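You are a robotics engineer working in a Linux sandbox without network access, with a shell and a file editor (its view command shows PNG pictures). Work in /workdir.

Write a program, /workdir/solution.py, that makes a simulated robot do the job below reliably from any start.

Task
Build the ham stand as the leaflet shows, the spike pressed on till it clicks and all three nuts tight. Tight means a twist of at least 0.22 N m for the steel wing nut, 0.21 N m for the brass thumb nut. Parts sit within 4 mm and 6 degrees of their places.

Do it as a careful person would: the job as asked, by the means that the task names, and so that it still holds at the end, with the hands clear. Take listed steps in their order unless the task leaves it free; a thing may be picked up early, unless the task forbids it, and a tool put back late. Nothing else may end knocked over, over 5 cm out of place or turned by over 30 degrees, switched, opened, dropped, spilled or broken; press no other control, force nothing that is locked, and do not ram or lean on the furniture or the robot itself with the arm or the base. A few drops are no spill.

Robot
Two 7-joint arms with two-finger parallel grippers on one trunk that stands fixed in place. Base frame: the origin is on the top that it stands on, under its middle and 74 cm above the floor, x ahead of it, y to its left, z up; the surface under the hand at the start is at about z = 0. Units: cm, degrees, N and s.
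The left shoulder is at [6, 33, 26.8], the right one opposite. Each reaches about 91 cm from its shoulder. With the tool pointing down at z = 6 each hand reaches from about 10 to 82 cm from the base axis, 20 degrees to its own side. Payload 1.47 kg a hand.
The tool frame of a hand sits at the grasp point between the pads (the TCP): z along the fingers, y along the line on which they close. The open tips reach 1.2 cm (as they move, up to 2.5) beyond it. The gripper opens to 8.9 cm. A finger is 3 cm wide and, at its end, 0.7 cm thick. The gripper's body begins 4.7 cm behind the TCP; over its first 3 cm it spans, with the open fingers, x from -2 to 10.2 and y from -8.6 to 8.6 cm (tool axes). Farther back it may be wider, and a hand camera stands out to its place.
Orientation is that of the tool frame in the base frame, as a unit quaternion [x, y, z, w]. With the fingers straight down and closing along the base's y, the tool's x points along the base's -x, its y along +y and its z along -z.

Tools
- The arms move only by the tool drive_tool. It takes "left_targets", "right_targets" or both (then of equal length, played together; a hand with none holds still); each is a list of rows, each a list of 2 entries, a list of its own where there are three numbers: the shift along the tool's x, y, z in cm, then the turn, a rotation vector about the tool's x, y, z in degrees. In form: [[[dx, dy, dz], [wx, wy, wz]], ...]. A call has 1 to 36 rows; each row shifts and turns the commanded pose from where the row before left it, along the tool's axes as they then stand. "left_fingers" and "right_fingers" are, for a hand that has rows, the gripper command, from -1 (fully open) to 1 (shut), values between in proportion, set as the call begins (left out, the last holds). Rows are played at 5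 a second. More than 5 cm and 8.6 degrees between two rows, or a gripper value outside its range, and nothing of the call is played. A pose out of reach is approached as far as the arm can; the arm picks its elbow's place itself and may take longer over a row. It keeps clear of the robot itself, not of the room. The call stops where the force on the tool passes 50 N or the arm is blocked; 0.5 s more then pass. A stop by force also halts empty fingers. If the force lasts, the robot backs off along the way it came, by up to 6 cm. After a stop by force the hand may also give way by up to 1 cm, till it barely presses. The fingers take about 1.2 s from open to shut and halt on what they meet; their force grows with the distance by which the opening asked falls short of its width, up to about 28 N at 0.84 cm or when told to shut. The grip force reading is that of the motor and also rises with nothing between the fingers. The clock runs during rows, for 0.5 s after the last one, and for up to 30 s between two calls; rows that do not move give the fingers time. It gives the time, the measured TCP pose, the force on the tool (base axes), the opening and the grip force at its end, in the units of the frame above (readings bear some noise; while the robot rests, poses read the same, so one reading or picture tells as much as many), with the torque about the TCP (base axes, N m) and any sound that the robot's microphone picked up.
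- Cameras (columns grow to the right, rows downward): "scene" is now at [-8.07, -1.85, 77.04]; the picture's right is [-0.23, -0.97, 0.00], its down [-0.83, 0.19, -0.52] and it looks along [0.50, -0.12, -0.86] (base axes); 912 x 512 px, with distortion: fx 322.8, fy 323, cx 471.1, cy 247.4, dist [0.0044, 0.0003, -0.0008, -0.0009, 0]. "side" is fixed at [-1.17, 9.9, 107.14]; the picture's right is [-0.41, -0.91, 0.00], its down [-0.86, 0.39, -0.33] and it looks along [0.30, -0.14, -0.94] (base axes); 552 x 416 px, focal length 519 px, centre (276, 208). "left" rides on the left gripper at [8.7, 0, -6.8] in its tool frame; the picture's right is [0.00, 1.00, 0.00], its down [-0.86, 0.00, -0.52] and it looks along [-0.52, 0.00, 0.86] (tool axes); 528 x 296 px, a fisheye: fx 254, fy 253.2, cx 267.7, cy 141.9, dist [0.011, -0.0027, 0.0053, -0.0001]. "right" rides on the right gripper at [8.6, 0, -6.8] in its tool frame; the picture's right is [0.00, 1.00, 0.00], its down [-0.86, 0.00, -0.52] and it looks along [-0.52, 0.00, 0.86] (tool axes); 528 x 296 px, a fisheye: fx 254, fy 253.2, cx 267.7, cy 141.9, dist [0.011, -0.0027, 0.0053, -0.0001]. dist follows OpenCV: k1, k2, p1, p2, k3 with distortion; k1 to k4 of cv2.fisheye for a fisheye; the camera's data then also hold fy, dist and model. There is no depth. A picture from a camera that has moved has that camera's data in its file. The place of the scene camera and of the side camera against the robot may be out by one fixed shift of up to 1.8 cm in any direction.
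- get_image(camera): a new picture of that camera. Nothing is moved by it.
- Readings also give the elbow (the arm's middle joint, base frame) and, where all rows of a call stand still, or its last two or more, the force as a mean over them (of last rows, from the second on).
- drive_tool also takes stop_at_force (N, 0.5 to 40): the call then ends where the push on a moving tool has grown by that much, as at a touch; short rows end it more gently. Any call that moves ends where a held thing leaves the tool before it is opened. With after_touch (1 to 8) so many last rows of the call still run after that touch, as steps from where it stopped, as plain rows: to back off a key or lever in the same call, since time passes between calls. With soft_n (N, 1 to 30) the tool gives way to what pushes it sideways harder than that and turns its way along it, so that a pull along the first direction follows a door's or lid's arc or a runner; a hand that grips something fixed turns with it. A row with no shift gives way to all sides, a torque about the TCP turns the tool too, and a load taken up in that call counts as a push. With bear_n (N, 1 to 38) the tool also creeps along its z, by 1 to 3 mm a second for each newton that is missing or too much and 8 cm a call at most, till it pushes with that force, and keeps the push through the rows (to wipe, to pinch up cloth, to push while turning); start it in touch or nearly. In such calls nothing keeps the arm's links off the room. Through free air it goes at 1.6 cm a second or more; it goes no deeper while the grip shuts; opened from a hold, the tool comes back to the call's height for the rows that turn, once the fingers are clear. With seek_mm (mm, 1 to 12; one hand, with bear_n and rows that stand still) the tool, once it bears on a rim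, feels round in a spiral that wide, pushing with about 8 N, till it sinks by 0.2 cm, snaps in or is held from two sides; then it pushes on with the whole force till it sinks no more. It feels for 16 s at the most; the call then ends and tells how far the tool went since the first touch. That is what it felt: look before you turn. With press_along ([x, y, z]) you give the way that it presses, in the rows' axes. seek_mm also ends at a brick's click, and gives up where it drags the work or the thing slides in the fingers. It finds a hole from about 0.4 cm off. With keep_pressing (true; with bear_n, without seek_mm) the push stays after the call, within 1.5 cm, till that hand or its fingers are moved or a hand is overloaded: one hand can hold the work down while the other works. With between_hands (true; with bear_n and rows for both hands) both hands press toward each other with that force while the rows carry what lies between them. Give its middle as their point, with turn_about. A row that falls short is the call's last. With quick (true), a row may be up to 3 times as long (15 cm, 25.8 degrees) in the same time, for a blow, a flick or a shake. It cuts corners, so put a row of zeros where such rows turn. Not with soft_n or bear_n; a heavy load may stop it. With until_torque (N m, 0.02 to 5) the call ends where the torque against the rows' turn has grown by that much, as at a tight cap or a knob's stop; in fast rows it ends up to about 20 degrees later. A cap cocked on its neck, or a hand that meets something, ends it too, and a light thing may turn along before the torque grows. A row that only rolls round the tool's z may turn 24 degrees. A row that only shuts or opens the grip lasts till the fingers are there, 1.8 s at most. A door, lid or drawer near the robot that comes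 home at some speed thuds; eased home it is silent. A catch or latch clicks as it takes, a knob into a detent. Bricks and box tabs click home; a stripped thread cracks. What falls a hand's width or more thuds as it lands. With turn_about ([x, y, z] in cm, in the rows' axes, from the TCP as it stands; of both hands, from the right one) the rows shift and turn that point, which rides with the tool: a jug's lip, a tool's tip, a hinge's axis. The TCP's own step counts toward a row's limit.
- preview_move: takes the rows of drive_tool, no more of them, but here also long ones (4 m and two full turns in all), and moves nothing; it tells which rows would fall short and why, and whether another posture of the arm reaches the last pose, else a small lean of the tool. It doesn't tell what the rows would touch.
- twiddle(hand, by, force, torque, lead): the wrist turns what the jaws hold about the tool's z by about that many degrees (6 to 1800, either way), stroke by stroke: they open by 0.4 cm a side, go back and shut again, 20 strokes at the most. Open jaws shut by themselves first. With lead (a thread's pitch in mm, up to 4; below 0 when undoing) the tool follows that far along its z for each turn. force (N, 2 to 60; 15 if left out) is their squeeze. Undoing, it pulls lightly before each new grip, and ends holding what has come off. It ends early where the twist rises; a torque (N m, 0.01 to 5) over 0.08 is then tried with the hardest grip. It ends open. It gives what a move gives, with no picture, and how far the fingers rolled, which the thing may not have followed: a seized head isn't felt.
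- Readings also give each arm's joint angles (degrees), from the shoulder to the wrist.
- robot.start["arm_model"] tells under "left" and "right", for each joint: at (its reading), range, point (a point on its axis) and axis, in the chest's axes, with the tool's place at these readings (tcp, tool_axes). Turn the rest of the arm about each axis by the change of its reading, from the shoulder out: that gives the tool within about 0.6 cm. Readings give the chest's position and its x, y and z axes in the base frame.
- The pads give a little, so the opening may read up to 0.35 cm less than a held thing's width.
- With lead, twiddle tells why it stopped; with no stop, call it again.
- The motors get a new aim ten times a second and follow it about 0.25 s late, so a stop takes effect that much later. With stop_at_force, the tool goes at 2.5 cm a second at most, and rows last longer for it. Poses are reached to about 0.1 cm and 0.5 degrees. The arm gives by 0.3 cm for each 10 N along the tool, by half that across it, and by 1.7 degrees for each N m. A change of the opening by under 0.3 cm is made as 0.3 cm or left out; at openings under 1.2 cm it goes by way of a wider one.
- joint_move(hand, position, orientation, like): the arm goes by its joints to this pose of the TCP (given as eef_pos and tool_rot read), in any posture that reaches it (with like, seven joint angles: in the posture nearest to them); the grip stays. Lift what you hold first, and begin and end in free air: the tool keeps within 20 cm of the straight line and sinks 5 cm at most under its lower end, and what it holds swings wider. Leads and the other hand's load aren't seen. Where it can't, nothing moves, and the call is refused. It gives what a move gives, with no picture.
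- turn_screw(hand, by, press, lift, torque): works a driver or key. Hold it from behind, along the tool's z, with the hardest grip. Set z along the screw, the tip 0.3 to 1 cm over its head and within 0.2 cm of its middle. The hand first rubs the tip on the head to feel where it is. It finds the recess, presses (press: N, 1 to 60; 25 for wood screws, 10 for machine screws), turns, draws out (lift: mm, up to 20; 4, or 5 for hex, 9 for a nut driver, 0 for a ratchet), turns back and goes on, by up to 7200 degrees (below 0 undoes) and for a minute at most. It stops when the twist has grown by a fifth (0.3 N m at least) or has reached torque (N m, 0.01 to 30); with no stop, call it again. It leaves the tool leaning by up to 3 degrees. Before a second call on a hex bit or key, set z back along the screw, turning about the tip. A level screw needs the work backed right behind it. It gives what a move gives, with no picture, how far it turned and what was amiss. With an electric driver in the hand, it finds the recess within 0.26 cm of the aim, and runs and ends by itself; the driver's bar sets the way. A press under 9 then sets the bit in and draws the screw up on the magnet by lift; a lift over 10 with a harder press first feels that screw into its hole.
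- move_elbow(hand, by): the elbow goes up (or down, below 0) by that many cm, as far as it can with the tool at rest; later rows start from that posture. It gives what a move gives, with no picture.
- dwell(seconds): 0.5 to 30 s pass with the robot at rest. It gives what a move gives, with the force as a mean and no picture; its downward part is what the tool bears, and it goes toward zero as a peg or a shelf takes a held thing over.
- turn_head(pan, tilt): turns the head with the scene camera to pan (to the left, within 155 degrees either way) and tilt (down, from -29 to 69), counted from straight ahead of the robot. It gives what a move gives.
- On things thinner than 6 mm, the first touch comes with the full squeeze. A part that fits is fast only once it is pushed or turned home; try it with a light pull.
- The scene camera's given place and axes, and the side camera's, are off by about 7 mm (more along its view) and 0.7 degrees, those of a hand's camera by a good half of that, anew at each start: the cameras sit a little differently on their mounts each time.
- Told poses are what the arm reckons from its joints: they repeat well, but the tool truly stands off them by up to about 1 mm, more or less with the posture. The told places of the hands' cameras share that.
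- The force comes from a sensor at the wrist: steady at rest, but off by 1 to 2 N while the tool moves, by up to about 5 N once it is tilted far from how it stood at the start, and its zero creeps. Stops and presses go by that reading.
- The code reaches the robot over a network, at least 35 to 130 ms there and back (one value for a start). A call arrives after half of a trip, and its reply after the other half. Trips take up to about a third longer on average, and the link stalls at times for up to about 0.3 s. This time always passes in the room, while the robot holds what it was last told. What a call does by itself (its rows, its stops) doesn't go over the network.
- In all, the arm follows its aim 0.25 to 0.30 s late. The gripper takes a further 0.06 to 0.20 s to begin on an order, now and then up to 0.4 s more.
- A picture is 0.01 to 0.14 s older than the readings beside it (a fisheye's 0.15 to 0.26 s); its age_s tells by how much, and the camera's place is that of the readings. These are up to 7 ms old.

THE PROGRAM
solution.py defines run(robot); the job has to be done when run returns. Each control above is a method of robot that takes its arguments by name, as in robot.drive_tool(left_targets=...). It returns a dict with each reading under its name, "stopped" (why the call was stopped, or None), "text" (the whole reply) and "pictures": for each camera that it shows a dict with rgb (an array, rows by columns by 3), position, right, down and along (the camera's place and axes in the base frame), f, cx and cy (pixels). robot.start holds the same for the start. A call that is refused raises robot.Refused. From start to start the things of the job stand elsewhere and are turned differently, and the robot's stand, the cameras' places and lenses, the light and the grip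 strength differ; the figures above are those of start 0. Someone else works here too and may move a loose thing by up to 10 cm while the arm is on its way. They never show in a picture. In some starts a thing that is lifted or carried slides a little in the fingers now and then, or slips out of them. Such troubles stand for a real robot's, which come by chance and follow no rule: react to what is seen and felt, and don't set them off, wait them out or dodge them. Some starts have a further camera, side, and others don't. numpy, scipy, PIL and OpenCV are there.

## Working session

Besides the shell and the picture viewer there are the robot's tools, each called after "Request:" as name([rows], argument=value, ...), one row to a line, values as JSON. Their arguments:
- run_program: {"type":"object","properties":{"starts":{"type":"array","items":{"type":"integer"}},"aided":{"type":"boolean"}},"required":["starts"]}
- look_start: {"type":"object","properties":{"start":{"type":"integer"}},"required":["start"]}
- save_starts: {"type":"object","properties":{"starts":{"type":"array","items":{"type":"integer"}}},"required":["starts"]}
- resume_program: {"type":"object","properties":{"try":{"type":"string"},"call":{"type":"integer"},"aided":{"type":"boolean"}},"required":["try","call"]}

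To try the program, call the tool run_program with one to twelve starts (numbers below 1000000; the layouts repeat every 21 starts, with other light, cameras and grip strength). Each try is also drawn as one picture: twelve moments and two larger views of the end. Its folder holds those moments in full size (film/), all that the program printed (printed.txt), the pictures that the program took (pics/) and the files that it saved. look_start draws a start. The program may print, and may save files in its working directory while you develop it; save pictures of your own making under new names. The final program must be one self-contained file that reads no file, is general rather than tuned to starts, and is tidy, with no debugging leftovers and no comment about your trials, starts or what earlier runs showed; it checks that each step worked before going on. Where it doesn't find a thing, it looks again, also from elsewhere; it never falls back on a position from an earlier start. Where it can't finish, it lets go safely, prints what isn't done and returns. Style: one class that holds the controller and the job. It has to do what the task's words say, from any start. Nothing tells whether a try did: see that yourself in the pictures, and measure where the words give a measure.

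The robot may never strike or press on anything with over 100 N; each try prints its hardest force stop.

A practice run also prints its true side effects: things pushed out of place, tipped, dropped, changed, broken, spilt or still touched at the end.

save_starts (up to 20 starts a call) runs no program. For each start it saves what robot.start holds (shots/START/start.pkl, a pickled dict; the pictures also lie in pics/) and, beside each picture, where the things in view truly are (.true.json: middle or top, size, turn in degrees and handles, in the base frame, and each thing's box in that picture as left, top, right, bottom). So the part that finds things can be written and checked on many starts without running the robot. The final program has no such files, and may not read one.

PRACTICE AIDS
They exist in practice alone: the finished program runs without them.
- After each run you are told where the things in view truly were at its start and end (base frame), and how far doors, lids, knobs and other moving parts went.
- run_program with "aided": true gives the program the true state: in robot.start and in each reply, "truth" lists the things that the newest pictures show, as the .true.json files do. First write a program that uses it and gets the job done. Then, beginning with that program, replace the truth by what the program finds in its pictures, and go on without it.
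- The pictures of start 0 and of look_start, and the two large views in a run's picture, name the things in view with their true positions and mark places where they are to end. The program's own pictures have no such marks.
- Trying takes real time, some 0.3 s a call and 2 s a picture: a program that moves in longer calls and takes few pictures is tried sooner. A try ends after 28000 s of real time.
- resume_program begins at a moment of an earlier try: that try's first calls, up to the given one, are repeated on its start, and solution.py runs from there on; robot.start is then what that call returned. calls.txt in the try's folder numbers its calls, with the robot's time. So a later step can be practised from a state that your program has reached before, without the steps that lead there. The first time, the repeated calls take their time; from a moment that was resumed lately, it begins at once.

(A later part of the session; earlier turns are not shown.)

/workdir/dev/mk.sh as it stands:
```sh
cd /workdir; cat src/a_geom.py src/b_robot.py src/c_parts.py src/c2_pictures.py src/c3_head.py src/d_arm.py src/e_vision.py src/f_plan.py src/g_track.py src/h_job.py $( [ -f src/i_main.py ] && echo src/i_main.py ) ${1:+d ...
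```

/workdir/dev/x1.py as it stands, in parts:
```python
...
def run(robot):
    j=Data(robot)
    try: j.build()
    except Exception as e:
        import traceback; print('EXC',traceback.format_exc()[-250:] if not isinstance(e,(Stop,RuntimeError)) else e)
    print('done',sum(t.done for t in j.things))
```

```bash
cd /workdir; python3 - <<'E'
import re
p='dev/x1.py'; s=open(p).read()
s=s.replace("    print('done',sum(t.done for t in j.things))","    import time; print('done',sum(t.done for t in j.things),'cpu',round(time.process_time()),'t',j.readings['time'],'calls',j.robot.n)")
open(p,'w').write(s)
E
bash dev/mk.sh x1.py; cat dev/lg.py; cat dev/ov.py; cat dev/par2.sh; nproc; free -g
```

```text
# lg.py run from to [mode]: compact log
import sys,re,glob
d=glob.glob(f'/workdir/runs/{sys.argv[1]}')[0] if glob.glob(f'/workdir/runs/{sys.argv[1]}') else glob.glob(f'/workdir/runs/{sys.argv[1]}*')[0]
a,b=int(sys.argv[2]),int(sys.argv[3]); mode=sys.argv[4] if len(sys.argv)>4 else 'a'
n=0
for l in open(d+'/log.txt'):
    l=l.rstrip()
    if not l.startswith('   #'):
        n=int(l.split()[0])
        if not a<=n<=b: continue
        if mode=='d' and not ('stopped' in l or 'heard' in l or 'REFUSED' in l or 'reach' in l): continue
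        if ' dwell ' in l and l.endswith('[]'): continue
        if 'get_image' in l: print(n,'pic',l.split("'")[3][0]) if mode=='a' else 0; continue
        l=re.sub(r"\{'hand': '(\w)\w+', 'position.*\} ->",r'\1',l)
        l=l.replace('drive_tool','D').replace('joint_move','J').replace("_targets'",'').replace("'",'').replace('0.0,','0,').replace('0.0]','0]').replace(', ',' ').replace('stop_at_force','saf').replace('[0 0 0]','0').replace('-0 ','0 ')
        print(l[:260])
    elif a<=n<=b: print(f' {n}#',re.sub(r'\s+',' ',l[4:])[:200])
# ov.py out cols scale crop(y0,y1,x0,x1 in the turned picture)|- draw(0/1) run n1 n2 ...
from off import *
def load(d,n):
    p,rd,st=pickle.load(open(f'{d}/v{int(n):04d}.pkl','rb'))
    j=offline('/workdir/runs/006_start0')
    for t,x in zip(j.things,st['things']):
        vars(t).update({k:v for k,v in x.items() if k not in('kind','shape')}); t.host=None if x['host'] is None else j.things[x['host']]
    j.mounts,j.calibrated,j.table,j.arms=st['mounts'],st['calibrated'],st['table'],st['arms']
    j.robot.p=p; j.readings.update(rd); j.settled=True
    return j,j.look(min(HANDS,key=lambda h:np.linalg.norm(np.array(rd[h+'_eef_pos'])-p['position'])))
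def draw(j,v,sc,things=None,on=True):
    im=cv2.resize(np.ascontiguousarray(v.lens['rgb'][...,::-1]),None,fx=sc,fy=sc,interpolation=cv2.INTER_CUBIC)
    for t in (things or j.things) if on else ():
        if t.pose is None: continue
        at=j.tool(t.hand)@t.grip if t.hand else t.pose
        c=j.open_edges(v,t,at)
        for u in j.project(v,carry(at,t.shape.points[c])) if len(c) else (): cv2.circle(im,tuple(((u+.5)*sc-.5).round().astype(int)),0 if sc<2.5 else 1,(0,0,255) if t.hand else (0,255,0),-1)
    return np.ascontiguousarray(im[::-1,::-1])
def sheet(ims,cols,out):
    while len(ims)%cols: ims.append(np.zeros_like(ims[0]))
    cv2.imwrite(out,np.vstack([np.hstack(ims[i:i+cols]) for i in range(0,len(ims),cols)]))
if __name__=='__main__':
    out,cols,sc,crop,on,d=sys.argv[1:7]; sc=float(sc); ims=[]
    d=glob.glob(f'/workdir/runs/{d}*')[0]
    for n in sys.argv[7:]:
        j,v=load(d,n); im=draw(j,v,sc,on=on=='1')
        if crop!='-': y0,y1,x0,x1=[int(a*sc) for a in eval(crop)]; im=np.ascontiguousarray(im[y0:y1,x0:x1])
        cv2.putText(im,n,(5,20),0,0.6,(0,255,255),2); ims.append(im)
    sheet(ims,int(cols),'/workdir/tmp/'+out)
# par2.sh script "args a" "args b"
export OMP_NUM_THREADS=1 OPENBLAS_NUM_THREADS=1; cd /workdir/dev; set -f
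(python3 $1 $2 > ../tmp/a.txt 2>&1 & python3 $1 $3 > ../tmp/b.txt 2>&1; wait); cat ../tmp/a.txt ../tmp/b.txt
2
               total        used        free      shared  buff/cache   available
Mem:               3           0           3           0           0           3
Swap:              0           0           0
```

Request:
run_program(starts=[2,12], aided=true)

```text
start 2: the program ran to its end; ended at 937 s after 702 calls; force stops 0; side effects: none; picture: runs/026_start2/film.png
truly, at the start (base frame, cm): ham stand board middle [25.9, -24.9, 2.2], turned -91.0 degrees; wooden upright middle [47.3, -54.7, 12.2], turned -37.0 degrees; dark brace middle [36.4, -51.2, 4.6], turned -121.0 degrees; steel spacer middle [41.3, -42.8, 2.2], turned 67.0 degrees; dark brace middle [35.3, -66.2, 4.6], turned -63.0 degrees; steel spacer middle [42.8, -67.4, 2.2], turned -20.0 degrees; hoof saddle middle [43.4, -4.8, 1.5], turned -17.0 degrees; clamp bar middle [42.2, 20.5, 0.8], turned 7.0 degrees; red drip cup middle [57.0, 22.5, 1.7], turned 72.0 degrees; black cradle middle [29.6, 7.5, 2.3], turned 163.0 degrees; steel wing nut middle [28.6, -54.7, 0.9], turned -82.0 degrees; steel wing nut middle [17.8, -58.2, 0.9], turned -86.0 degrees; brass thumb nut middle [13.9, 20.6, 0.9], turned 60.0 degrees; blunt spike middle [13.3, -5.9, 0.8], turned -57.0 degrees; leaflet middle [64.5, -23.0, 13.3], turned -96.0 degrees
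truly, at the end (base frame, cm): ham stand board middle [25.9, -24.9, 2.2], turned -91.0 degrees; wooden upright middle [47.3, -54.7, 12.2], turned -37.0 degrees; dark brace middle [36.4, -51.2, 4.6], turned -121.0 degrees; steel spacer middle [41.3, -42.8, 2.2], turned 67.0 degrees; dark brace middle [35.3, -66.2, 4.6], turned -63.0 degrees; steel spacer middle [42.8, -67.4, 2.2], turned -20.0 degrees; hoof saddle middle [43.4, -4.8, 1.5], turned -17.0 degrees; clamp bar middle [42.2, 20.5, 0.8], turned 7.0 degrees; red drip cup middle [57.0, 22.5, 1.7], turned 72.0 degrees; black cradle middle [26.0, -11.5, 5.4], turned -91.0 degrees; steel wing nut middle [28.6, -54.7, 0.9], turned -82.0 degrees; steel wing nut middle [17.8, -58.2, 0.9], turned -86.0 degrees; brass thumb nut middle [13.9, 20.6, 0.9], turned 60.0 degrees; blunt spike middle [30.0, 8.0, 0.8], turned -23.0 degrees
EXC too many setbacks
done 1 cpu 95 t 936.4 calls 702

start 12: the program ran to its end; ended at 1409 s after 820 calls; force stops 0; side effects: none; picture: runs/026_start12/film.png
truly, at the start (base frame, cm): ham stand board middle [22.0, -4.2, 2.2], turned -76.0 degrees; wooden upright middle [38.7, -37.1, 12.2], turned 4.0 degrees; dark brace middle [22.7, -35.6, 4.6], turned -87.0 degrees; steel spacer middle [22.6, -30.3, 2.2], turned -90.0 degrees; dark brace middle [21.6, -46.3, 4.6], turned -72.0 degrees; steel spacer middle [28.7, -45.8, 2.2], turned -35.0 degrees; hoof saddle middle [42.9, 1.5, 1.5], turned -61.0 degrees; clamp bar middle [45.1, 49.2, 0.8], turned 159.0 degrees; red drip cup middle [40.2, 24.7, 1.7], turned 179.0 degrees; black cradle middle [22.2, 28.3, 2.3], turned 105.0 degrees; steel wing nut middle [38.4, -49.6, 0.9], turned -140.0 degrees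; steel wing nut middle [42.0, -14.4, 0.9], turned 136.0 degrees; brass thumb nut middle [23.4, 47.4, 0.9], turned -130.0 degrees; blunt spike middle [36.9, 33.7, 0.8], turned 165.0 degrees; leaflet middle [63.5, -12.1, 13.3], turned -84.0 degrees
truly, at the end (base frame, cm): ham stand board middle [21.9, -4.1, 2.2], turned -76.0 degrees; wooden upright middle [25.1, -16.2, 13.4], turned -76.0 degrees; dark brace middle [24.0, -12.0, 6.1], turned 104.0 degrees; steel spacer middle [20.9, -17.2, 21.5], turned -75.0 degrees; dark brace middle [26.1, -20.3, 6.1], turned -76.0 degrees; steel spacer middle [29.2, -15.2, 21.5], turned -8.0 degrees; hoof saddle middle [25.1, -16.2, 19.6], turned -76.0 degrees; clamp bar middle [25.2, -16.2, 23.7], turned 103.0 degrees; red drip cup middle [21.7, -2.9, 2.8], turned 105.0 degrees; black cradle middle [18.6, 8.8, 5.4], turned -75.0 degrees; steel wing nut middle [29.2, -15.1, 25.7], turned -11.0 degrees; steel wing nut middle [20.9, -17.2, 25.7], turned -69.0 degrees; brass thumb nut middle [19.6, 4.8, 4.4], turned -151.0 degrees; blunt spike middle [17.8, 11.9, 5.1], turned 132.0 degrees; leaflet middle [63.5, -12.1, 13.3], turned -84.0 degrees
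Setback: the rows must be a list of 1 to 36 entries.
Setback: the rows must be a list of 1 to 36 entries.
done 13 cpu 84 t 1409.0 calls 820
```

```bash
cd /workdir; python3 dev/lg.py 026_start2 1 260 d | cut -c1-170 | tail -60
```

```text
 128#  set down -0.02736115581454268
 132#  confirm spike 0.68 [0.97 1. ] [-0.06 -0.03 -0.02] [ 1.76 -0.22 0. ]
 132#  plan spike right False 4.7 3.2 [29.8 6.41 0.79] 90.0
138 t=None preview_move {right: 4x[[0 -0.01 1.75] [0 0 0]]} -> None None None None [every row is in reach]
 140#  confirm spike 0.79 [1. 1.] [ 0.07 0.21 -0.01] [-0.83 0.1 0. ]
 143#  confirm spike 0.91 [1. 1.] [-0.01 0. 0. ] [-0.61 0.08 0. ]
 145#  gripped 3.2 3.2 28.3 [ 0.2 -0.3 0.2]
 148#  held spike 0.85 [-0.02 0.03 -0.01] [ 0.02 -0.01 0. ]
150 t=None preview_move {right: 3x[[-0.07 0 1.67] [0 0 0]]} -> None None None None [every row is in reach]
 152#  held spike 0.93 [-0.02 0.02 -0. ] [ 0.02 -0.01 0. ]
154 t=220.9 D {right: 23x[[0 0 0.1] 0] saf: 2} -> [30.07 8.03 2.87] [0.1 0 0.4] [0 0.01 0] 3.2 [stopped in row 10 (right hand): the force on the tool changed by as much a
 154#  set down -0.03301066056871371
 158#  confirm spike 0.82 [0.99 1. ] [ 0.02 0.03 -0.01] [ 1.24 -0.16 0. ]
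 158#  plan spike right False 4.7 3.2 [29.83 6.41 0.79] 90.0
162 t=None preview_move {right: 4x[[0 -0.01 1.75] [0 0 -0]]} -> None None None None [every row is in reach]
 164#  confirm spike 0.83 [0.99 1. ] [-0.08 0.02 0.01] [-1.28 0.18 -0. ]
 167#  confirm spike 0.98 [0.98 1. ] [-0.05 -0.01 0.03] [-0.62 0.09 0. ]
 169#  gripped 3.2 3.2 27.6 [0.2 0. 0.2]
 172#  held spike 0.93 [-0.01 -0.01 0.01] [0.01 0.01 0.01]
174 t=None preview_move {right: 3x[[-0.07 0 1.67] [0 0 -0]]} -> None None None None [every row is in reach]
 176#  held spike 0.97 [-0.01 -0.01 0. ] [0.06 0.04 0.01]
178 t=253.3 D {right: 23x[[0 0 0.1] 0] saf: 2} -> [30.01 8.03 2.9] [0.6 0 0.4] [0.01 0.09 0] 3.2 [stopped in row 10 (right hand): the force on the tool changed by as much
 178#  set down 0.022611832795947917
 182#  confirm spike 0.83 [0.99 1. ] [ 0.07 0.01 -0. ] [ 1. -0.12 -0. ]
 182#  plan spike right False 4.7 3.2 [29.86 6.41 0.79] 90.0
186 t=None preview_move {right: 4x[[0 0 1.75] [0 0 -0]]} -> None None None None [every row is in reach]
 188#  confirm spike 0.93 [1. 1.] [ 0.01 0.02 -0. ] [-0.92 0.13 0. ]
 191#  confirm spike 0.87 [0.97 1. ] [-0.01 0.03 -0.01] [ 0.27 -0.04 0. ]
 193#  gripped 3.2 3.2 27.8 [ 0.3 -0.5 0.3]
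 196#  held spike 0.74 [-0.04 0.01 -0.02] [ 0.04 -0.04 0. ]
198 t=None preview_move {right: 3x[[-0.1 0 1.66] [0 0 -0]]} -> None None None None [every row is in reach]
 200#  held spike 0.93 [-0.01 0.01 0. ] [ 0.04 -0.03 0. ]
202 t=285.9 D {right: 23x[[0 0 0.1] 0] saf: 2} -> [30.04 7.99 2.86] [0.1 0 0.6] [0 0 0.01] 3.2 [stopped in row 10 (right hand): the force on the tool changed by as much a
 202#  set down -0.047531722501435225
 206#  confirm spike 0.71 [1. 1.] [ 0.02 0.03 -0. ] [ 0.81 -0.1 0. ]
 206#  plan spike right False 4.7 3.2 [29.88 6.4 0.79] 90.0
210 t=None preview_move {right: 4x[[0 -0.01 1.73] [0 0 0]]} -> None None None None [every row is in reach]
 212#  confirm spike 0.83 [0.99 1. ] [-0. -0.05 0.01] [ 1.47 -0.18 -0. ]
 215#  confirm spike 0.94 [0.99 1. ] [-0.06 0.02 0.02] [-2.33 0.33 -0. ]
 217#  gripped 3.2 3.2 27.5 [ 0.4 -0.2 0.2]
 220#  held spike 0.96 [-0.03 0. -0. ] [-0.02 -0.01 -0.01]
222 t=None preview_move {right: 3x[[-0.07 0 1.67] [0 0 -0]]} -> None None None None [every row is in reach]
 224#  held spike 1.00 [-0.02 0. 0. ] [-0.03 -0.01 -0.01]
226 t=318.4 D {right: 23x[[0 0 0.1] 0] saf: 2} -> [29.99 7.99 3.02] [0.3 0.2 0.6] [-0.02 0.04 0] 3.2 [stopped in row 9 (right hand): the force on the tool changed by as m
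 226#  set down 0.023174770514110987
 230#  confirm spike 0.80 [0.98 1. ] [0.04 0.03 0.02] [-0.68 0.1 0. ]
 230#  plan spike right False 4.7 3.2 [29.86 6.41 0.79] 90.0
233 t=None preview_move {right: 4x[[0 -0.01 1.75] 0]} -> None None None None [every row is in reach]
 235#  confirm spike 0.83 [1. 1.] [ 0.04 -0.03 -0.01] [ 2.05 -0.26 -0. ]
 238#  confirm spike 0.96 [0.92 1. ] [-0.05 0.02 0.01] [-0.71 0.1 -0. ]
 240#  gripped 3.2 3.2 27.9 [ 0.1 -0.1 0.5]
 243#  held spike 0.96 [-0.01 -0.01 0.01] [-0.04 -0.02 -0.01]
245 t=None preview_move {right: 3x[[-0.07 0 1.67] 0]} -> None None None None [every row is in reach]
 247#  held spike 0.93 [0.01 0. 0.02] [-0.04 -0.02 -0.01]
249 t=346.5 D {right: 23x[[0 0 0.1] 0] saf: 2} -> [29.85 8.14 2.88] [0.1 -0.1 0.6] [-0.02 0.03 0] 3.2 [stopped in row 10 (right hand): the force on the tool changed by as
 249#  set down 0.019975961030136546
 253#  confirm spike 0.81 [0.98 1. ] [ 0.02 0.08 -0.01] [ 0.34 -0.04 -0. ]
 253#  plan spike right False 4.7 3.2 [29.87 6.41 0.79] 90.0
256 t=None preview_move {right: 4x[[0 -0.01 1.75] [0 0 -0]]} -> None None None None [every row is in reach]
 258#  confirm spike 0.89 [1. 1.] [-0.05 -0.02 -0.01] [ 0.24 -0.04 -0. ]
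```

```bash
cd /workdir; python3 dev/lg.py 026_start12 1 900 d | grep -v stroke | cut -c1-150 | head -220
```

```text
 34#  found board 0.92 [22.3 -4.16 0.01] 1.0
 34#  found leaflet 0.87 [ 63.94 -11.94 0.01] 1.0
 34#  found upright 0.86 [ 39.15 -37.09 0.02] 1.0
 55#  calibrated right 11 [np.float32(0.97), np.float32(0.72)]
 75#  calibrated left 11 [np.float32(0.96)]
 75#  found saddle 0.86 [42.96 1.52 -0.08] 1.0
 75#  found drip cup 0.84 [40.2 24.81 -0.02] 1.0
 75#  found brace 0.84 [ 21.67 -46.36 0.01] 1.0
 75#  found cradle 0.79 [22.16 28.41 0. ] 1.0
 75#  found brace 0.77 [ 22.67 -35.58 0.01] 1.0
 75#  found clamp bar 0.86 [45.11 49.2 -0.01] 1.0
 75#  found brass thumb nut 0.79 [23.35 47.43 0.01] 1.0
 75#  found spike 0.87 [38.43 33.31 0.79] 0.0
 75#  found wing nut 0.81 [ 41.18 -15.27 0.86] 0.0
 75#  found wing nut 0.79 [ 39.26 -50.49 0.89] 0.0
 75#  found spacer 0.78 [ 22.62 -30.33 0. ] 1.0
 75#  found spacer 0.77 [ 28.76 -45.74 0.03] 1.0
 75#  [cp survey call 75]
 75#  plan cradle right True 0.0 4.96 [18.68 8.69 3.12] 0.0
81 t=None preview_move {right: 4x[[0 0 1.77] [0 0 -0]]} -> None None None None [every row is in reach]
 83#  confirm cradle 0.82 [0.96 0.87] [ 0.12 -0.06 0.01] [ 0.08 -0.17 0. ]
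 86#  confirm cradle 0.83 [0.94 0.87] [-0.01 -0. 0.04] [-0.11 0.29 0.04]
 88#  gripped 4.99 4.96 27.4 [-0.1 0.4 0.3]
 91#  held cradle 0.93 [ 0.02 -0. 0.06] [ 0.33 -0.02 -0. ]
96 t=None preview_move {right: 2x[[0.01 0 1.9] [0 0 -0]]} -> None None None None [every row is in reach]
 98#  held cradle 0.82 [0.07 0.05 0.04] [0.16 0.1 0.14]
 98#  confirm board 1.00 [1. 0.29] [ 0.02 -0.05 -0.01] [0.03 0.01 0.04]
 101#  held cradle 0.89 [0.09 0.05 0.05] [0.08 0.06 0.17]
 101#  confirm board 1.00 [1. 0.27] [ 0.02 -0.02 0.03] [-0.02 -0.02 -0.11]
 102#  aimed [ 0.02 -0.07 1.57] [-0.14 0.16 0.15] F[ 0. -0.1 -1.4]
 103#  sunk [ 0.04 -0.03 -0. ] [-0.02 0.14 0.15] F[-0.2 -1.8 4.2]
 103#  [cp in0 call 103]
 107#  seated cradle 0.92 [ 0.03 -0.04 0.05] [-0. 0.29 0.31]
 107#  [cp done0 call 107]
 107#  plan spike left False 11.8 1.6 [50.39 16.39 0.27] 20.0
113 t=None preview_move {left: 4x[[0 -0.01 1.73] [0 0 -0]]} -> None None None None [every row is in reach]
 115#  confirm spike 0.64 [0.81 1. ] [ 0.07 -0.21 -0.01] [ 2.2 -0.01 -0. ]
 118#  confirm spike 0.67 [0.95 1. ] [-0.08 0.2 0.01] [-4.79 0.02 0. ]
 120#  gripped 1.59 1.6 27.5 [-0.1 -0.3 0.7]
 123#  held spike 0.93 [0.03 0.04 0.01] [ 0.01 0.14 -0. ]
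127 t=None preview_move {left: 3x[[-1.51 0 0.71] [0 0 -0]]} -> None None None None [every row is in reach]
 129#  held spike 0.92 [-0.23 0.04 0.09] [ 0.08 0.41 -0. ]
131 t=193.5 D {left: 23x[[-0.09 0 0.04] 0] saf: 2} -> [51.23 17.18 2.93] [-0.1 -0.1 0.7] [0 -0.05 -0.01] 1.59 [stopped in row 12 (left hand): the forc
 131#  set down -0.2500149014810264
 135#  confirm spike 0.69 [1. 1.] [0.09 0.14 0.01] [-0.02 0.02 -0. ]
 135#  plan spike right True 0.7 1.6 [17.95 11.68 3.54] 0.0
141 t=None preview_move {right: 4x[[0 0 1.77] [0 0 -0]]} -> None None None None [every row is in reach]
 143#  confirm spike 0.82 [1. 1.] [ 0. -0.24 0.01] [0.05 0.03 0. ]
 146#  confirm spike 0.80 [1. 1.] [ 0. -0. 0.01] [-0.02 0.02 -0. ]
 148#  gripped 1.57 1.6 28.0 [-0.2 0. 0.5]
 151#  held spike 0.98 [-0. 0.05 -0. ] [-0.04 0.01 0. ]
156 t=None preview_move {right: 2x[[-0.02 0.05 1.7] [0 0 -0]]} -> None None None None [every row is in reach]
 158#  held spike 0.86 [ 0.01 0.03 -0.01] [ 0. 0.01 -0. ]
 158#  confirm board 0.98 [0.98 0.48] [0.01 0.12 0. ] [ 0.06 -0.05 0.05]
 161#  held spike 0.85 [-0.01 0.03 -0.02] [-0.03 -0. 0. ]
 161#  confirm board 0.98 [0.98 0.41] [-0.01 0.01 -0.01] [0.04 0.01 0.03]
 162#  aimed [0.01 0.03 1.19] [-0.15 -0.12 -0.22] F[-0.3 -0.1 0. ]
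 164#  sunk [-0.02 0.06 0.17] [-0. 0.09 -0.22] F[-0.3 -0.3 3.9]
 164#  [cp in1 call 164]
 167#  cone 0.96 [-0.1 0. 0.8]
 168#  press [-0. 0.03 2.17] [-0.4 -2.1 13.7] 0.96 False
169 t=248.0 D {right: 14x[0 0] soft_n: 2 bear_n: 26 press_along: [0 -0.01 1.0]} -> [17.9 11.72 8.1] [-0.7 -1.9 27.5] [-0.02 0.01 0.02] 0.96 [heard: sn
 169#  press [-0.02 -0.04 2.1 ] [-0.7 -1.9 27.5] 0.96 True
 171#  [cp done1 call 171]
 171#  plan brass thumb nut left True 3.1 3.06 [19.75 4.73 3.52] 0.0
177 t=None preview_move {left: 4x[[-0.01 0 1.75] [0 0 0]]} -> None None None None [every row is in reach]
 179#  confirm brass thumb nut 0.91 [0.74 1. ] [ 0.02 -0.06 0.01] [ 0.02 0.01 -11.88]
 182#  confirm brass thumb nut 0.98 [0.74 1. ] [-0.05 -0.03 0.01] [ 0. 0.03 -0.04]
 184#  gripped 3.16 3.06 27.8 [ 0. -0.1 0.5]
 187#  held brass thumb nut 1.00 [-0.01 -0.02 0.03] [-0.02 0.16 0.01]
191 t=None preview_move {left: 2x[[0 0.01 1.65] [0 0 -0]]} -> None None None None [every row is in reach]
 194#  held brass thumb nut 1.00 [-0.01 0.01 -0.01] [0.01 0.07 0.01]
 194#  confirm board 0.98 [0.95 0.47] [-0.14 0. -0. ] [-0.03 0.01 -0.09]
 197#  held brass thumb nut 0.96 [-0. -0.01 0. ] [0.02 0.02 0.01]
 197#  confirm board 1.00 [0.96 0.45] [ 0.02 -0. -0.01] [ 0.01 -0.04 0.01]
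 198#  aimed [-0.07 0.04 1.12] [ 0.01 -0. -0.26] F[-0.3 0. -0.3]
 199#  sunk [-0.12 0.04 0.75] [ 0.01 -0. -0.13] F[-1. 1.2 3.8]
202 t=298.9 D {left: 12x[[0 0 -0.05] 0] saf: 4} -> [19.67 4.83 6.91] [-0.1 -0.1 0.2] [0.05 0 -0.02] 3.13 [stopped in row 6 (left hand): the force on t
 202#  catch -0.07000000000000028 0.0 [-0.1 -0.1 0.2]
 202#  [cp in2 call 202]
 206#  confirm board 1.00 [0.94 0.44] [-0.03 0.13 0.01] [-0. 0.01 -0.07]
209 D REFUSED the rows must be a list of 1 to 36 entries {left: [[0 [0.011721187978661254 -0.010230365387018808 4.87140181519076]] [0 [0.0117211879786
 209#  SETBACK the rows must be a list of 1 to 36 entries
 213#  [cp in2 call 213]
217 t=None preview_move {left: 2x[[0.04 -0.01 1.7] [0 0 0]]} -> None None None None [every row is in reach]
 219#  confirm board 1.00 [0.99 0.31] [-0.03 0.04 -0. ] [-0.04 0.03 -0.01]
 222#  confirm board 1.00 [0.94 0.5 ] [ 0.02 -0.05 -0.03] [ 0.02 -0.01 -0.01]
 239#  confirm board 0.99 [0.93 0.43] [0.02 0. 0.01] [ 0.01 -0.01 0.03]
252 D REFUSED the rows must be a list of 1 to 36 entries {left: [[0 [-0.007232899177790916 0.0023817637505415693 4.867922817589624]] [0 [-0.0072328991
 252#  SETBACK the rows must be a list of 1 to 36 entries
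 256#  [cp in2 call 256]
260 t=None preview_move {left: 2x[[0.01 0 1.7] [0 0 -0]]} -> None None None None [every row is in reach]
 262#  confirm board 0.99 [0.98 0.31] [-0.02 0.04 -0. ] [-0.05 0.04 -0.02]
 265#  confirm board 1.00 [0.95 0.5 ] [-0.01 -0.02 0. ] [ 0.02 -0.04 -0.01]
 282#  confirm board 0.99 [0.95 0.43] [-0.02 -0.02 0.02] [0.01 0.01 0.07]
 299#  confirm board 0.99 [0.96 0.43] [-0. 0.01 -0.01] [-0.01 0.02 0.06]
302 t=502.9 D {left: 36x[0 [0.01 -0.02 5.0]] turn_about: [-0.03 0 2.76] until_torque: 0.2} -> [19.59 4.86 6.25] [0.4 0.8 0.6] [-0.02 -0.04 -0.03] 2.96
 303#  ramp 0.25 18.9
 304#  ramp 0.27 19.3
 305#  ramp 0.24 20.1
 306#  ramp 0.24 20.5
 307#  ramp 0.27 21.1
 308#  ramp 0.15 21.6
 309#  ramp 0.18 22.3
 310#  ramp 0.1 22.9
 311#  ramp 0.37 23.5
 313#  [cp done2 call 313]
 313#  plan drip cup left True 0.7 5.5 [21.55 -2.89 1.1 ] 0.0
317 t=None preview_move {left: 4x[[-0.01 -0.05 1.75] [0 0 -0]]} -> None None None None [every row is in reach]
 319#  confirm drip cup 0.89 [0.98 1. ] [-0.03 -0.24 -0.07] [-0.01 0.13 0.01]
 322#  confirm drip cup 0.90 [0.96 1. ] [-0.04 0.03 0.06] [-0.03 0.1 0.02]
 324#  gripped 5.48 5.5 18.1 [-0.1 0.4 0.6]
 327#  held drip cup 0.80 [-0.07 0.05 -0.02] [ 0.09 0.09 -0.22]
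330 t=None preview_move {left: 3x[[0 0 1.5] [0 0 -0]]} -> None None None None [every row is in reach]
 332#  held drip cup 0.86 [-0.09 -0.03 0.01] [0.11 0.29 0.15]
 332#  confirm board 0.96 [0.94 0.2 ] [-0.04 0.03 0. ] [-0.01 0.01 -0.03]
 335#  held drip cup 0.78 [-0.11 -0.04 -0. ] [0.1 0.29 0.12]
 335#  confirm board 0.97 [0.91 0.12] [0.02 0.02 0. ] [-0.02 0.03 -0.02]
 336#  aimed [0.06 0.02 2.2 ] [-0.29 -0.31 0.27] F[ 0. 0.2 -0.2]
 337#  sunk [ 0.02 0.14 -0.06] [-0.04 -0.27 0.27] F[-0.4 1.2 3.7]
 337#  [cp in3 call 337]
 341#  seated drip cup 0.88 [-0.12 0.07 -0.07] [-0.1 -1.31 0.29]
 341#  [cp done3 call 341]
 341#  plan upright right True 0.7 2.8 [ 24.95 -16.11 1.3 ] 0.0
345 t=None preview_move {right: 4x[[-0.01 0.02 1.75] [0 0 -0]]} -> None None None None [every row is in reach]
 347#  confirm upright 0.84 [1. 1.] [-0.38 -0.06 0.04] [ 0.06 0.29 -0.19]
 350#  confirm upright 0.84 [0.82 1. ] [-0.03 -0. 0.02] [ 0.14 0.08 -0. ]
 352#  gripped 2.81 2.8 27.9 [-0.6 0.9 1.1]
 355#  held upright 0.85 [-0. 0.01 -0.03] [ 0.07 0.22 -0.18]
360 t=None preview_move {right: 3x[[0 -0.01 1.43] [0 0 0]]} -> None None None None [every row is in reach]
 362#  held upright 0.58 [0.1 0.07 0.02] [ 0.33 -0.04 -0.07]
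 362#  confirm board 0.94 [0.99 0.52] [ 0.1 -0.12 -0. ] [-0.02 -0.01 0.09]
 365#  held upright 0.66 [ 0.05 -0.03 -0.02] [-0.04 0.38 -0.18]
 365#  confirm board 0.97 [0.99 0.54] [0.01 0. 0. ] [-0.13 0.04 0.03]
 366#  aimed [ 0.05 -0.05 2.03] [ 0.01 0.35 -0.2 ] F[ 0. 0.6 -3.6]
 367#  sunk [-0.02 0. 0.03] [ 0.12 0.33 -0.2 ] F[0.6 0.2 2. ]
 367#  [cp in4 call 367]
 371#  seated upright 0.76 [-0.03 -0.01 -0.01] [ 0.18 0.16 -0.17]
 371#  [cp done4 call 371]
 371#  plan brace right True 4.9 1.6 [ 24.02 -12.11 1.6 ] 0.0
377 t=None preview_move {right: 4x[[0 -0.01 1.77] [0 0 0]]} -> None None None None [every row is in reach]
 379#  confirm brace 0.92 [0.81 1. ] [-0.02 -0.11 0.06] [ 0.07 -0.06 0.04]
 382#  confirm brace 0.93 [0.76 1. ] [-0.02 0. 0. ] [ 0.01 0.08 -0.11]
 384#  gripped 1.59 1.6 27.6 [ 0.2 0.1 -0.2]
 387#  held brace 0.81 [-0.06 0.03 0. ] [-0.11 -0.03 -0.02]
391 t=None preview_move {right: 3x[[-0.36 0.02 1.6] [0 0 -0]]} -> None None None None [every row is in reach]
 393#  held brace 0.79 [-0.11 0.05 -0.17] [-0.02 0.27 -0.05]
 393#  confirm board 1.00 [1. 0.2] [0.06 0.01 0.01] [ 0. -0.02 -0.1 ]
 396#  held brace 0.57 [0.04 0.02 0.01] [ 0.2 -0.17 0. ]
 396#  confirm board 0.98 [1. 0.19] [0.01 0.01 0.01] [-0.01 -0.01 0.01]
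 397#  aimed [-0.18 0.03 1.92] [ 0.08 0.4 -0.07] F[-1.9 6.1 1.8]
 400#  sunk [-0.23 -0.02 0.14] [-0. -0.08 0. ] F[-0.8 2.7 4.8]
 400#  [cp in5 call 400]
 404#  seated brace 0.82 [-0.04 0.05 -0.06] [-0.2 -0.05 0.52]
 404#  [cp done5 call 404]
 404#  plan brace right True 4.1 1.6 [ 26.19 -20.3 1.62] 0.0
409 t=None preview_move {right: 4x[[0.02 0.02 1.73] [-0.06 0.04 -0.08]]} -> None None None None [every row is in reach]
 411#  confirm brace 0.94 [0.75 1. ] [-0.04 -0.1 0.06] [-0.02 -0.04 0.48]
 414#  confirm brace 0.92 [0.71 0.88] [-0. 0.02 -0.01] [ 0.12 0.02 -0.35]
 416#  gripped 1.59 1.6 28.0 [0.3 0.5 0.1]
 419#  held brace 0.79 [-0.04 0.04 -0.04] [-0.08 -0.11 -0.05]
422 t=None preview_move {right: 3x[[-0.62 -0.02 1.55] [0 0 0]]} -> None None None None [every row is in reach]
 424#  held brace 0.72 [ 0.01 -0. -0.01] [-0.02 -0.22 0.03]
 424#  confirm board 1.00 [1. 0.26] [-0.12 -0. 0.01] [0.1 0.06 0.08]
 427#  held brace 0.75 [-0.03 0.02 -0.03] [-0.05 -0.13 -0.03]
 427#  confirm board 0.99 [1. 0.27] [-0.02 0.05 0.01] [ 0.1 -0.02 0.02]
 428#  aimed [0.06 0.03 1.78] [-0.08 -0.21 -0.04] F[ 1.5 -5.3 1.7]
 430#  sunk [ 0.2 -0.03 0.02] [-0.1 0.94 -0.02] F[ 1.4 -0.5 2.8]
 430#  [cp in6 call 430]
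 434#  seated brace 0.74 [ 0.01 -0.12 -0.08] [ 0.2 0.4 -0.11]
 434#  [cp done6 call 434]
 434#  plan saddle left True 1.5 3.4 [ 25.01 -16.17 18.1 ] 0.0
437 t=None preview_move {left: 4x[[0.04 -0.01 1.75] [0 0 -0]]} -> None None None None [every row is in reach]
 439#  confirm saddle 0.87 [0.95 1. ] [-0.12 -0.04 0.09] [ 0.03 0.06 -0.06]
 442#  confirm saddle 0.82 [0.94 1. ] [0.03 0.01 0.02] [ 0.13 -0.01 0. ]
 444#  gripped 3.39 3.4 27.6 [-0.6 -0.3 0.2]
 447#  held saddle 0.88 [0.01 0. 0.04] [-0.26 0.1 0.06]
452 t=None preview_move {left: 6x[[0.01 -0.49 1.68] [0 0 0]]} -> None None None None [every row is in reach]
 454#  held saddle 0.74 [-0.03 0. 0.03] [-0.19 0.1 0.14]
 454#  confirm board 0.98 [0.99 0.48] [ 0.02 0.01 -0.02] [-0.08 -0.05 -0.32]
 454#  upright 0.78 [ 0.01 0.03 -0. ] [0.01 0.02 0.02]
 457#  held saddle 0.81 [-0.05 0. 0.01] [-0.25 0.06 0.11]
 458#  aimed [-0.06 -0.09 7.91] [-0.2 0.05 0.14] F[-0.5 0. -0.1]
 459#  sunk [ 0.06 -0.03 0.07] [-0.08 0.04 0.14] F[-0.5 0.3 2.6]
 459#  [cp in7 call 459]
 463#  seated saddle 0.80 [ 0. -0.02 0.08] [ 0.25 0.18 -0.19]
 463#  [cp done7 call 463]
 463#  plan spacer left True 2.3 1.8 [ 20.82 -17.19 19.33] 0.0
469 t=None preview_move {left: 4x[[0.01 0.01 1.75] [0 0 0]]} -> None None None None [every row is in reach]
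 471#  confirm spacer 0.92 [0.78 1. ] [-0.09 -0. 0.03] [-0.04 0.03 -0. ]
 474#  confirm spacer 0.95 [0.78 1. ] [ 0.03 -0.01 0.04] [-0.02 -0.02 -0. ]
 476#  gripped 1.77 1.8 27.5 [-0.6 0.1 0.4]
 479#  held spacer 0.84 [ 0.01 -0.01 -0.01] [-0.15 -0.09 0.01]
483 t=None preview_move {left: 5x[[0.31 0 1.75] [0 0 0]]} -> None None None None [every row is in reach]
 485#  held spacer 0.95 [-0.01 -0. 0.01] [-0.07 -0.05 -0. ]
 485#  confirm board 0.97 [0.97 0.37] [-0. -0.01 -0.01] [-0.01 -0.04 0.2 ]
 485#  upright 0.75 [-0.04 0.03 -0.04] [ 0.06 0.08 -0.11]
 488#  held spacer 0.97 [-0.01 0.01 -0. ] [-0.03 -0.03 -0. ]
 488#  confirm board 0.97 [0.96 0.35] [-0. -0.02 -0. ] [-0.01 -0.02 -0.01]
 488#  upright 0.71 [-0.03 0.03 -0.02] [ 0.04 0.08 -0.27]
 489#  aimed [0.09 0.04 6.7 ] [ 0.12 -0.04 0.08] F[-0.6 0. -0.4]
 490#  sunk [0.12 0.01 0.08] [0.01 0.01 0.08] F[-1.2 1. 5. ]
 490#  [cp in8 call 490]
 494#  seated spacer 0.93 [ 0.03 -0.07 0.09] [-0.11 -0.31 0.02]
 494#  [cp done8 call 494]
 494#  plan spacer right True 1.4 1.8 [ 29.16 -15.1 19.3 ] 0.0
500 t=None preview_move {right: 4x[[-0.02 -0.01 1.75] [0 0 -0]]} -> None None None None [every row is in reach]
 502#  confirm spacer 0.76 [0.71 1. ] [-0.05 -0.06 0.02] [-0.09 0.02 -0. ]
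 505#  confirm spacer 0.77 [0.71 1. ] [ 0.03 -0.01 0.02] [-0.02 -0.01 -0. ]
 507#  gripped 1.68 1.8 27.8 [-0.1 0.4 0.1]
 510#  held spacer 1.00 [0.01 0.05 0.01] [ 0.11 -0.15 -0. ]
513 t=None preview_move {right: 5x[[0.29 0 1.76] [0 0 0]]} -> None None None None [every row is in reach]
 515#  held spacer 0.99 [-0.02 0.07 0.02] [ 0.03 -0.15 -0. ]
 515#  confirm board 0.96 [0.99 0.54] [ 0.02 -0.06 0. ] [-0.06 -0.01 0.19]
 515#  upright 0.87 [-0.05 0.01 -0. ] [-0.02 0.09 -0.03]
 518#  held spacer 0.92 [-0.01 0.06 0.01] [ 0.02 -0.16 0. ]
 518#  confirm board 0.99 [0.97 0.55] [ 0.04 0.01 -0.02] [0.05 0.03 0.01]
 518#  upright 0.87 [-0.03 0. 0. ] [ 0.03 0.01 -0.03]
 519#  aimed [ 0.03 -0.05 6.76] [-0.4 0.21 -0.27] F[ 0. 0.5 -0.6]
 521#  sunk [0.02 0. 0.08] [-0.28 0.21 -0.15] F[-1.1 0.1 4.4]
```

```bash
cd /workdir; ls -la --time-style=full-iso runs/026_start12 | sed -n '2,8p' | cut -c25-; ls -la --time-style=full-iso runs/026_start12/film.png runs/026_start2/film.png solution.py | cut -c25-; python3 dev/lg.py 026_start12 296 313 a | cut -c1-200; python3 dev/lg.py 026_start12 530 900 d | grep -v "preview\|confirm board\|upright\|held" | cut -c1-150
```

```text
t    4096 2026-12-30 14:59:34.460829133 +0000 .
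t    4096 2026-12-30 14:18:39.564725590 +0000 ..
t   18105 1970-01-01 00:00:00.000000000 +0000 calls.txt
t    9589 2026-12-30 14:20:56.569210634 +0000 cp_done0.pkl
t   10788 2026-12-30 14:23:20.705397128 +0000 cp_done1.pkl
t   21466 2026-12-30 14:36:49.141630256 +0000 cp_done10.pkl
t   22653 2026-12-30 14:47:42.581659442 +0000 cp_done11.pkl
 1554882 1970-01-01 00:00:00.000000000 +0000 runs/026_start12/film.png
 1451047 1970-01-01 00:00:00.000000000 +0000 runs/026_start2/film.png
  106019 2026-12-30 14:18:08.618823666 +0000 solution.py
296 t=495.4 D {left: 1x[0 0] left_fingers: -0.12485939257592804} -> [19.54 4.79 6.31] [0 0 0.6] [-0.03 0.02 -0.01] 4.96 []
297 t=497.9 D {left: 9x[0 [0 0 -20.03]]} -> [19.52 4.82 6.26] [-0.3 0.2 0.7] [-0.05 -0.04 0.01] 4.96 []
299 pic l
 299#  confirm board 0.99 [0.96 0.43] [-0. 0.01 -0.01] [-0.01 0.02 0.06]
300 t=499.9 D {left: 1x[[0.07 -0.12 0] [-0.38 -0.19 -0.18]]} -> [19.61 4.88 6.26] [0.2 0 0.4] [-0.01 0.03 0] 4.96 []
301 t=501.3 D {left: 1x[0 0] left_fingers: 1.0} -> [19.59 4.86 6.26] [-2.1 -1.4 0.5] [-0.04 0.02 0.02] 2.96 []
302 t=502.9 D {left: 36x[0 [0.01 -0.02 5.0]] turn_about: [-0.03 0 2.76] until_torque: 0.2} -> [19.59 4.86 6.25] [0.4 0.8 0.6] [-0.02 -0.04 -0.03] 2.96 [stopped in row 5 (left hand): the torque grew by
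303 t=503.7 D {left: 1x[0 [0 0 0.6]] turn_about: [-0.02 0.01 2.75]} -> [19.59 4.86 6.25] [0.2 0.6 0.7] [0 -0.04 0.25] 2.96 []
 303#  ramp 0.25 18.9
304 t=504.5 D {left: 1x[0 [0 0 0.6]] turn_about: [-0.02 0.01 2.75]} -> [19.59 4.86 6.25] [0.3 0.6 0.6] [0 -0.03 0.27] 2.96 []
 304#  ramp 0.27 19.3
305 t=505.4 D {left: 1x[0 [0 0 0.6]] turn_about: [-0.02 0.01 2.75]} -> [19.59 4.86 6.25] [-0.2 -0.1 0.5] [0.15 -0.24 0.24] 2.96 []
 305#  ramp 0.24 20.1
306 t=506.2 D {left: 1x[0 [0 0 0.6]] turn_about: [-0.02 0.01 2.75]} -> [19.59 4.86 6.24] [0 -0.1 0.6] [0.18 -0.21 0.24] 2.96 []
 306#  ramp 0.24 20.5
307 t=507.0 D {left: 1x[0 [0 0 0.6]] turn_about: [-0.02 0.01 2.74]} -> [19.59 4.86 6.24] [-0.2 -0.1 0.5] [0.16 -0.24 0.27] 2.96 []
 307#  ramp 0.27 21.1
308 t=507.8 D {left: 1x[0 [0 0 0.6]] turn_about: [-0.02 0.01 2.74]} -> [19.59 4.86 6.24] [-0.1 0.3 1.0] [-0.25 0.28 0.15] 2.96 []
 308#  ramp 0.15 21.6
309 t=508.6 D {left: 1x[0 [0 0 0.6]] turn_about: [-0.02 0.01 2.74]} -> [19.59 4.86 6.23] [0.2 0.5 0.7] [-0.27 0.26 0.18] 2.96 []
 309#  ramp 0.18 22.3
310 t=509.4 D {left: 1x[0 [0 0 0.6]] turn_about: [-0.02 0.01 2.73]} -> [19.59 4.86 6.23] [-0.8 -0.1 1.0] [-0.14 0.08 0.1] 2.96 []
 310#  ramp 0.1 22.9
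311 t=510.3 D {left: 1x[0 [0 0 0.6]] turn_about: [-0.02 0.01 2.73]} -> [19.59 4.86 6.23] [0 -0.3 0.6] [0.16 -0.23 0.37] 2.96 []
 311#  ramp 0.37 23.5
 311#  stroke 6 0 True [0.16, -0.23, 0.37] [ 0. -0.3 0.6] 2.96
312 t=511.5 D {left: 1x[0 0] left_fingers: -0.12485939257592804} -> [19.58 4.85 6.22] [0.3 0 0.4] [-0.03 0.04 -0.01] 4.96 []
313 t=513.1 D {left: 5x[[0 0 -1.4] 0]} -> [19.6 4.87 13.26] [-0.1 0.1 0.3] [-0.03 -0.01 0] 4.96 []
 313#  [cp done2 call 313]
 313#  plan drip cup left True 0.7 5.5 [21.55 -2.89 1.1 ] 0.0
 530#  confirm clamp bar 0.93 [0.96 1. ] [ 0.04 -0.04 0. ] [ 0.05 -0. -0.09]
 533#  confirm clamp bar 0.95 [0.94 1. ] [-0.04 -0.03 -0.03] [0.11 0.01 0.03]
 535#  gripped 2.81 2.8 27.9 [-1. 0.3 0.5]
 549#  aimed [0.02 0.02 2.3 ] [-0.01 -0.06 -0.03] F[-0.9 0. -0.2]
 550#  sunk [ 0.09 -0.02 -0.1 ] [-0.37 -0.13 -0.14] F[-1.2 1. 5. ]
 550#  [cp in10 call 550]
 554#  seated clamp bar 0.91 [ 0.04 -0.07 -0.1 ] [ 0.47 0.07 -0.14]
 554#  [cp done10 call 554]
 554#  plan wing nut right False 8.2 4.18 [38.36 11.64 0.36] 25.0
 561#  confirm wing nut 0.92 [0.88 1. ] [ 0.03 -0.08 0.03] [ 0.55 0.02 -0. ]
 564#  confirm wing nut 0.94 [0.98 1. ] [0. 0.02 0.02] [-0.09 0.05 0. ]
 566#  gripped 4.21 4.18 27.1 [-0.3 0.6 0.4]
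576 t=898.5 D {right: 23x[[-0.08 0 0.05] 0] saf: 2} -> [39.05 10.92 2.84] [0.5 -0.4 0.6] [0.02 0.03 0.01] 4.21 [stopped in row 8 (right hand): the for
 576#  set down 0.05536877011708363
 580#  confirm wing nut 0.82 [0.69 1. ] [-0.06 0.05 -0. ] [-0.02 -0.01 -1.76]
 580#  plan wing nut right True 0.7 1.72 [ 20.87 -17.17 24.53] 0.0
 586#  confirm wing nut 0.82 [0.72 1. ] [ 0.01 -0.09 0. ] [ 0.04 0.03 -0.19]
 589#  confirm wing nut 0.85 [0.77 1. ] [-0.02 0. 0.02] [ 0.05 -0.05 -0.68]
 591#  gripped 1.68 1.72 27.7 [-0.2 0.4 0.4]
 604#  aimed [0.04 0.09 1.47] [ 0.39 0.25 -0.2 ] F[-0.3 0.1 0.1]
 605#  sunk [ 0.03 -0.04 0.72] [ 0.39 0.25 -0.2 ] F[-2. -0.4 2.6]
608 t=945.8 D {right: 13x[[0 0 -0.05] 0] saf: 4} -> [21.01 -17.34 27.98] [-1.6 0.1 -0.7] [-0.04 0.03 0.02] 1.68 [stopped in row 7 (right hand): the fo
 608#  catch -0.019999999999999574 0.0 [-1.6 0.1 -0.7]
 608#  [cp in11 call 608]
 615#  stroke 0 0.64 False [-0.01, 0.06, 0.03] [-1.9 -0.1 0.5] 1.68
 620#  stroke 1 0.58 False [-0.1, 0.07, 0.02] [-1. 0.5 0.1] 1.68
 625#  stroke 2 0.52 False [-0.05, -0.02, 0.05] [-1.1 0.4 0.4] 1.68
 632#  stroke 3 0.45 False [-0.05, 0.08, 0.02] [0. 0.6 0.2] 1.68
 637#  stroke 4 0.39 False [-0.04, -0.01, 0.02] [0.6 0.6 0.2] 1.68
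 642#  stroke 5 0.33 False [-0.06, -0.03, 0.02] [0.8 0.6 0.1] 1.68
 649#  stroke 6 0.27 False [-0.16, 0.0, 0.03] [-1.2 0.3 -0.1] 1.59
 654#  stroke 7 0.2 False [-0.06, -0.04, -0.01] [ 0.4 0.6 -0.1] 1.59
 659#  stroke 8 0.14 False [-0.02, 0.01, 0.01] [0.7 0.6 0.2] 1.59
 666#  stroke 9 0.08 False [-0.05, 0.02, 0.02] [ 0.6 0.5 -0.2] 1.59
 671#  stroke 10 0.02 False [-0.08, 0.01, 0.05] [-1.3 0.4 -0.1] 1.59
676 t=1123.3 D {right: 36x[0 [-0.01 0 5.0]] turn_about: [0.02 0.07 2.81] until_torque: 0.2} -> [20.96 -17.38 27.37] [-0.8 -0.3 -0.4] [-0.17 0.02 -0.11
 677#  ramp 0.03 10.1
 678#  ramp 0.15 10.4
 679#  ramp 0.23 11.0
 680#  ramp 0.26 11.6
 681#  ramp 0.29 12.3
 682#  ramp 0.28 12.8
 683#  ramp 0.24 13.4
 684#  ramp 0.31 13.9
 684#  stroke 11 0 True [-0.06, 0.06, 0.31] [-0.6 0.7 -0.1] 1.65
 686#  [cp done11 call 686]
 686#  plan wing nut right False 9.5 4.18 [38.36 11.64 0.36] 25.0
 693#  confirm wing nut 0.88 [0.94 1. ] [-0. -0.07 0. ] [-1.05 0.01 0. ]
 696#  confirm wing nut 0.95 [0.93 1. ] [-0. 0. 0.01] [-0.04 0.03 0.02]
 698#  gripped 4.21 4.18 27.1 [0.1 0.9 0.1]
708 t=1168.1 D {right: 23x[[-0.08 0 0.06] 0] saf: 2} -> [39.13 10.94 2.87] [0.7 -0.4 0.1] [0.05 0.07 0.03] 4.21 [stopped in row 11 (right hand): the f
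 708#  set down -0.004996692237092593
 712#  confirm wing nut 0.82 [0.71 1. ] [-0.03 0.07 -0. ] [ 0.02 0.01 -0.1 ]
 712#  plan wing nut left True 0.7 1.72 [ 29.32 -15.18 24.53] 0.0
 719#  confirm wing nut 0.86 [0.79 1. ] [-0.11 0.06 0.01] [0.03 0.01 0.7 ]
 722#  confirm wing nut 0.87 [0.68 1. ] [0.01 0.03 0.01] [ 0.02 -0.1 -0.7 ]
 724#  gripped 1.68 1.72 27.7 [-0.6 -0.6 0.4]
 737#  aimed [0.01 0.02 1.48] [ 0.16 -0.16 -0.37] F[-0.7 -0.5 0.5]
 738#  sunk [ 0.02 -0.01 0.74] [ 0.16 -0.16 -0.37] F[-1.6 -0.7 3.7]
741 t=1218.8 D {left: 13x[[0 0 -0.05] 0] saf: 4} -> [29.25 -15.05 27.89] [-0.5 -0.7 -0.9] [0 -0.04 0.02] 1.68 [stopped in row 7 (left hand): the force
 741#  catch -0.07000000000000028 0.030000000000001137 [-0.5 -0.7 -0.9]
 741#  [cp in12 call 741]
 748#  stroke 0 0.64 False [-0.02, -0.06, 0.03] [-0.6 -0.7 0.5] 1.68
 753#  stroke 1 0.57 False [0.1, -0.1, 0.01] [-0.3 0.2 0.2] 1.68
 758#  stroke 2 0.51 False [0.04, -0.13, 0.0] [-0.9 -0.6 0.4] 1.68
 765#  stroke 3 0.45 False [0.13, -0.18, 0.02] [0.4 0. 0.4] 1.68
 770#  stroke 4 0.39 False [0.06, -0.11, 0.01] [-0.7 -0.8 0.5] 1.68
 775#  stroke 5 0.32 False [0.04, -0.11, 0.02] [-0.9 -1.1 0.7] 1.68
 782#  stroke 6 0.26 False [0.11, -0.09, 0.01] [-0.5 -1.1 0.5] 1.68
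 787#  stroke 7 0.2 False [0.12, -0.19, 0.02] [ 0.2 -1.2 0.6] 1.68
 792#  stroke 8 0.14 False [0.13, -0.15, 0.02] [-1. -1.3 0.4] 1.68
 799#  stroke 9 0.07 False [0.14, -0.1, 0.01] [-0.5 -1.4 0.5] 1.68
 804#  stroke 10 0.01 False [0.26, -0.03, -0.05] [-0.6 -1.6 1.1] 1.59
809 t=1398.2 D {left: 36x[0 [0.01 0 5.0]] turn_about: [-0.03 -0.06 2.87] until_torque: 0.2} -> [29.14 -15.15 27.31] [-0.5 -0.6 1.0] [0.25 -0.05 -0.11]
 810#  ramp 0.08 11.8
 811#  ramp 0.09 12.1
 812#  ramp 0.15 12.6
 813#  ramp 0.25 13.3
 814#  ramp 0.27 13.9
 815#  ramp 0.3 14.5
 816#  ramp 0.23 15.1
 817#  ramp 0.23 15.7
 818#  ramp 0.34 16.3
 818#  stroke 11 0 True [0.11, -0.12, 0.34] [-0.5 -1.6 0.5] 1.59
 820#  [cp done12 call 820]
```

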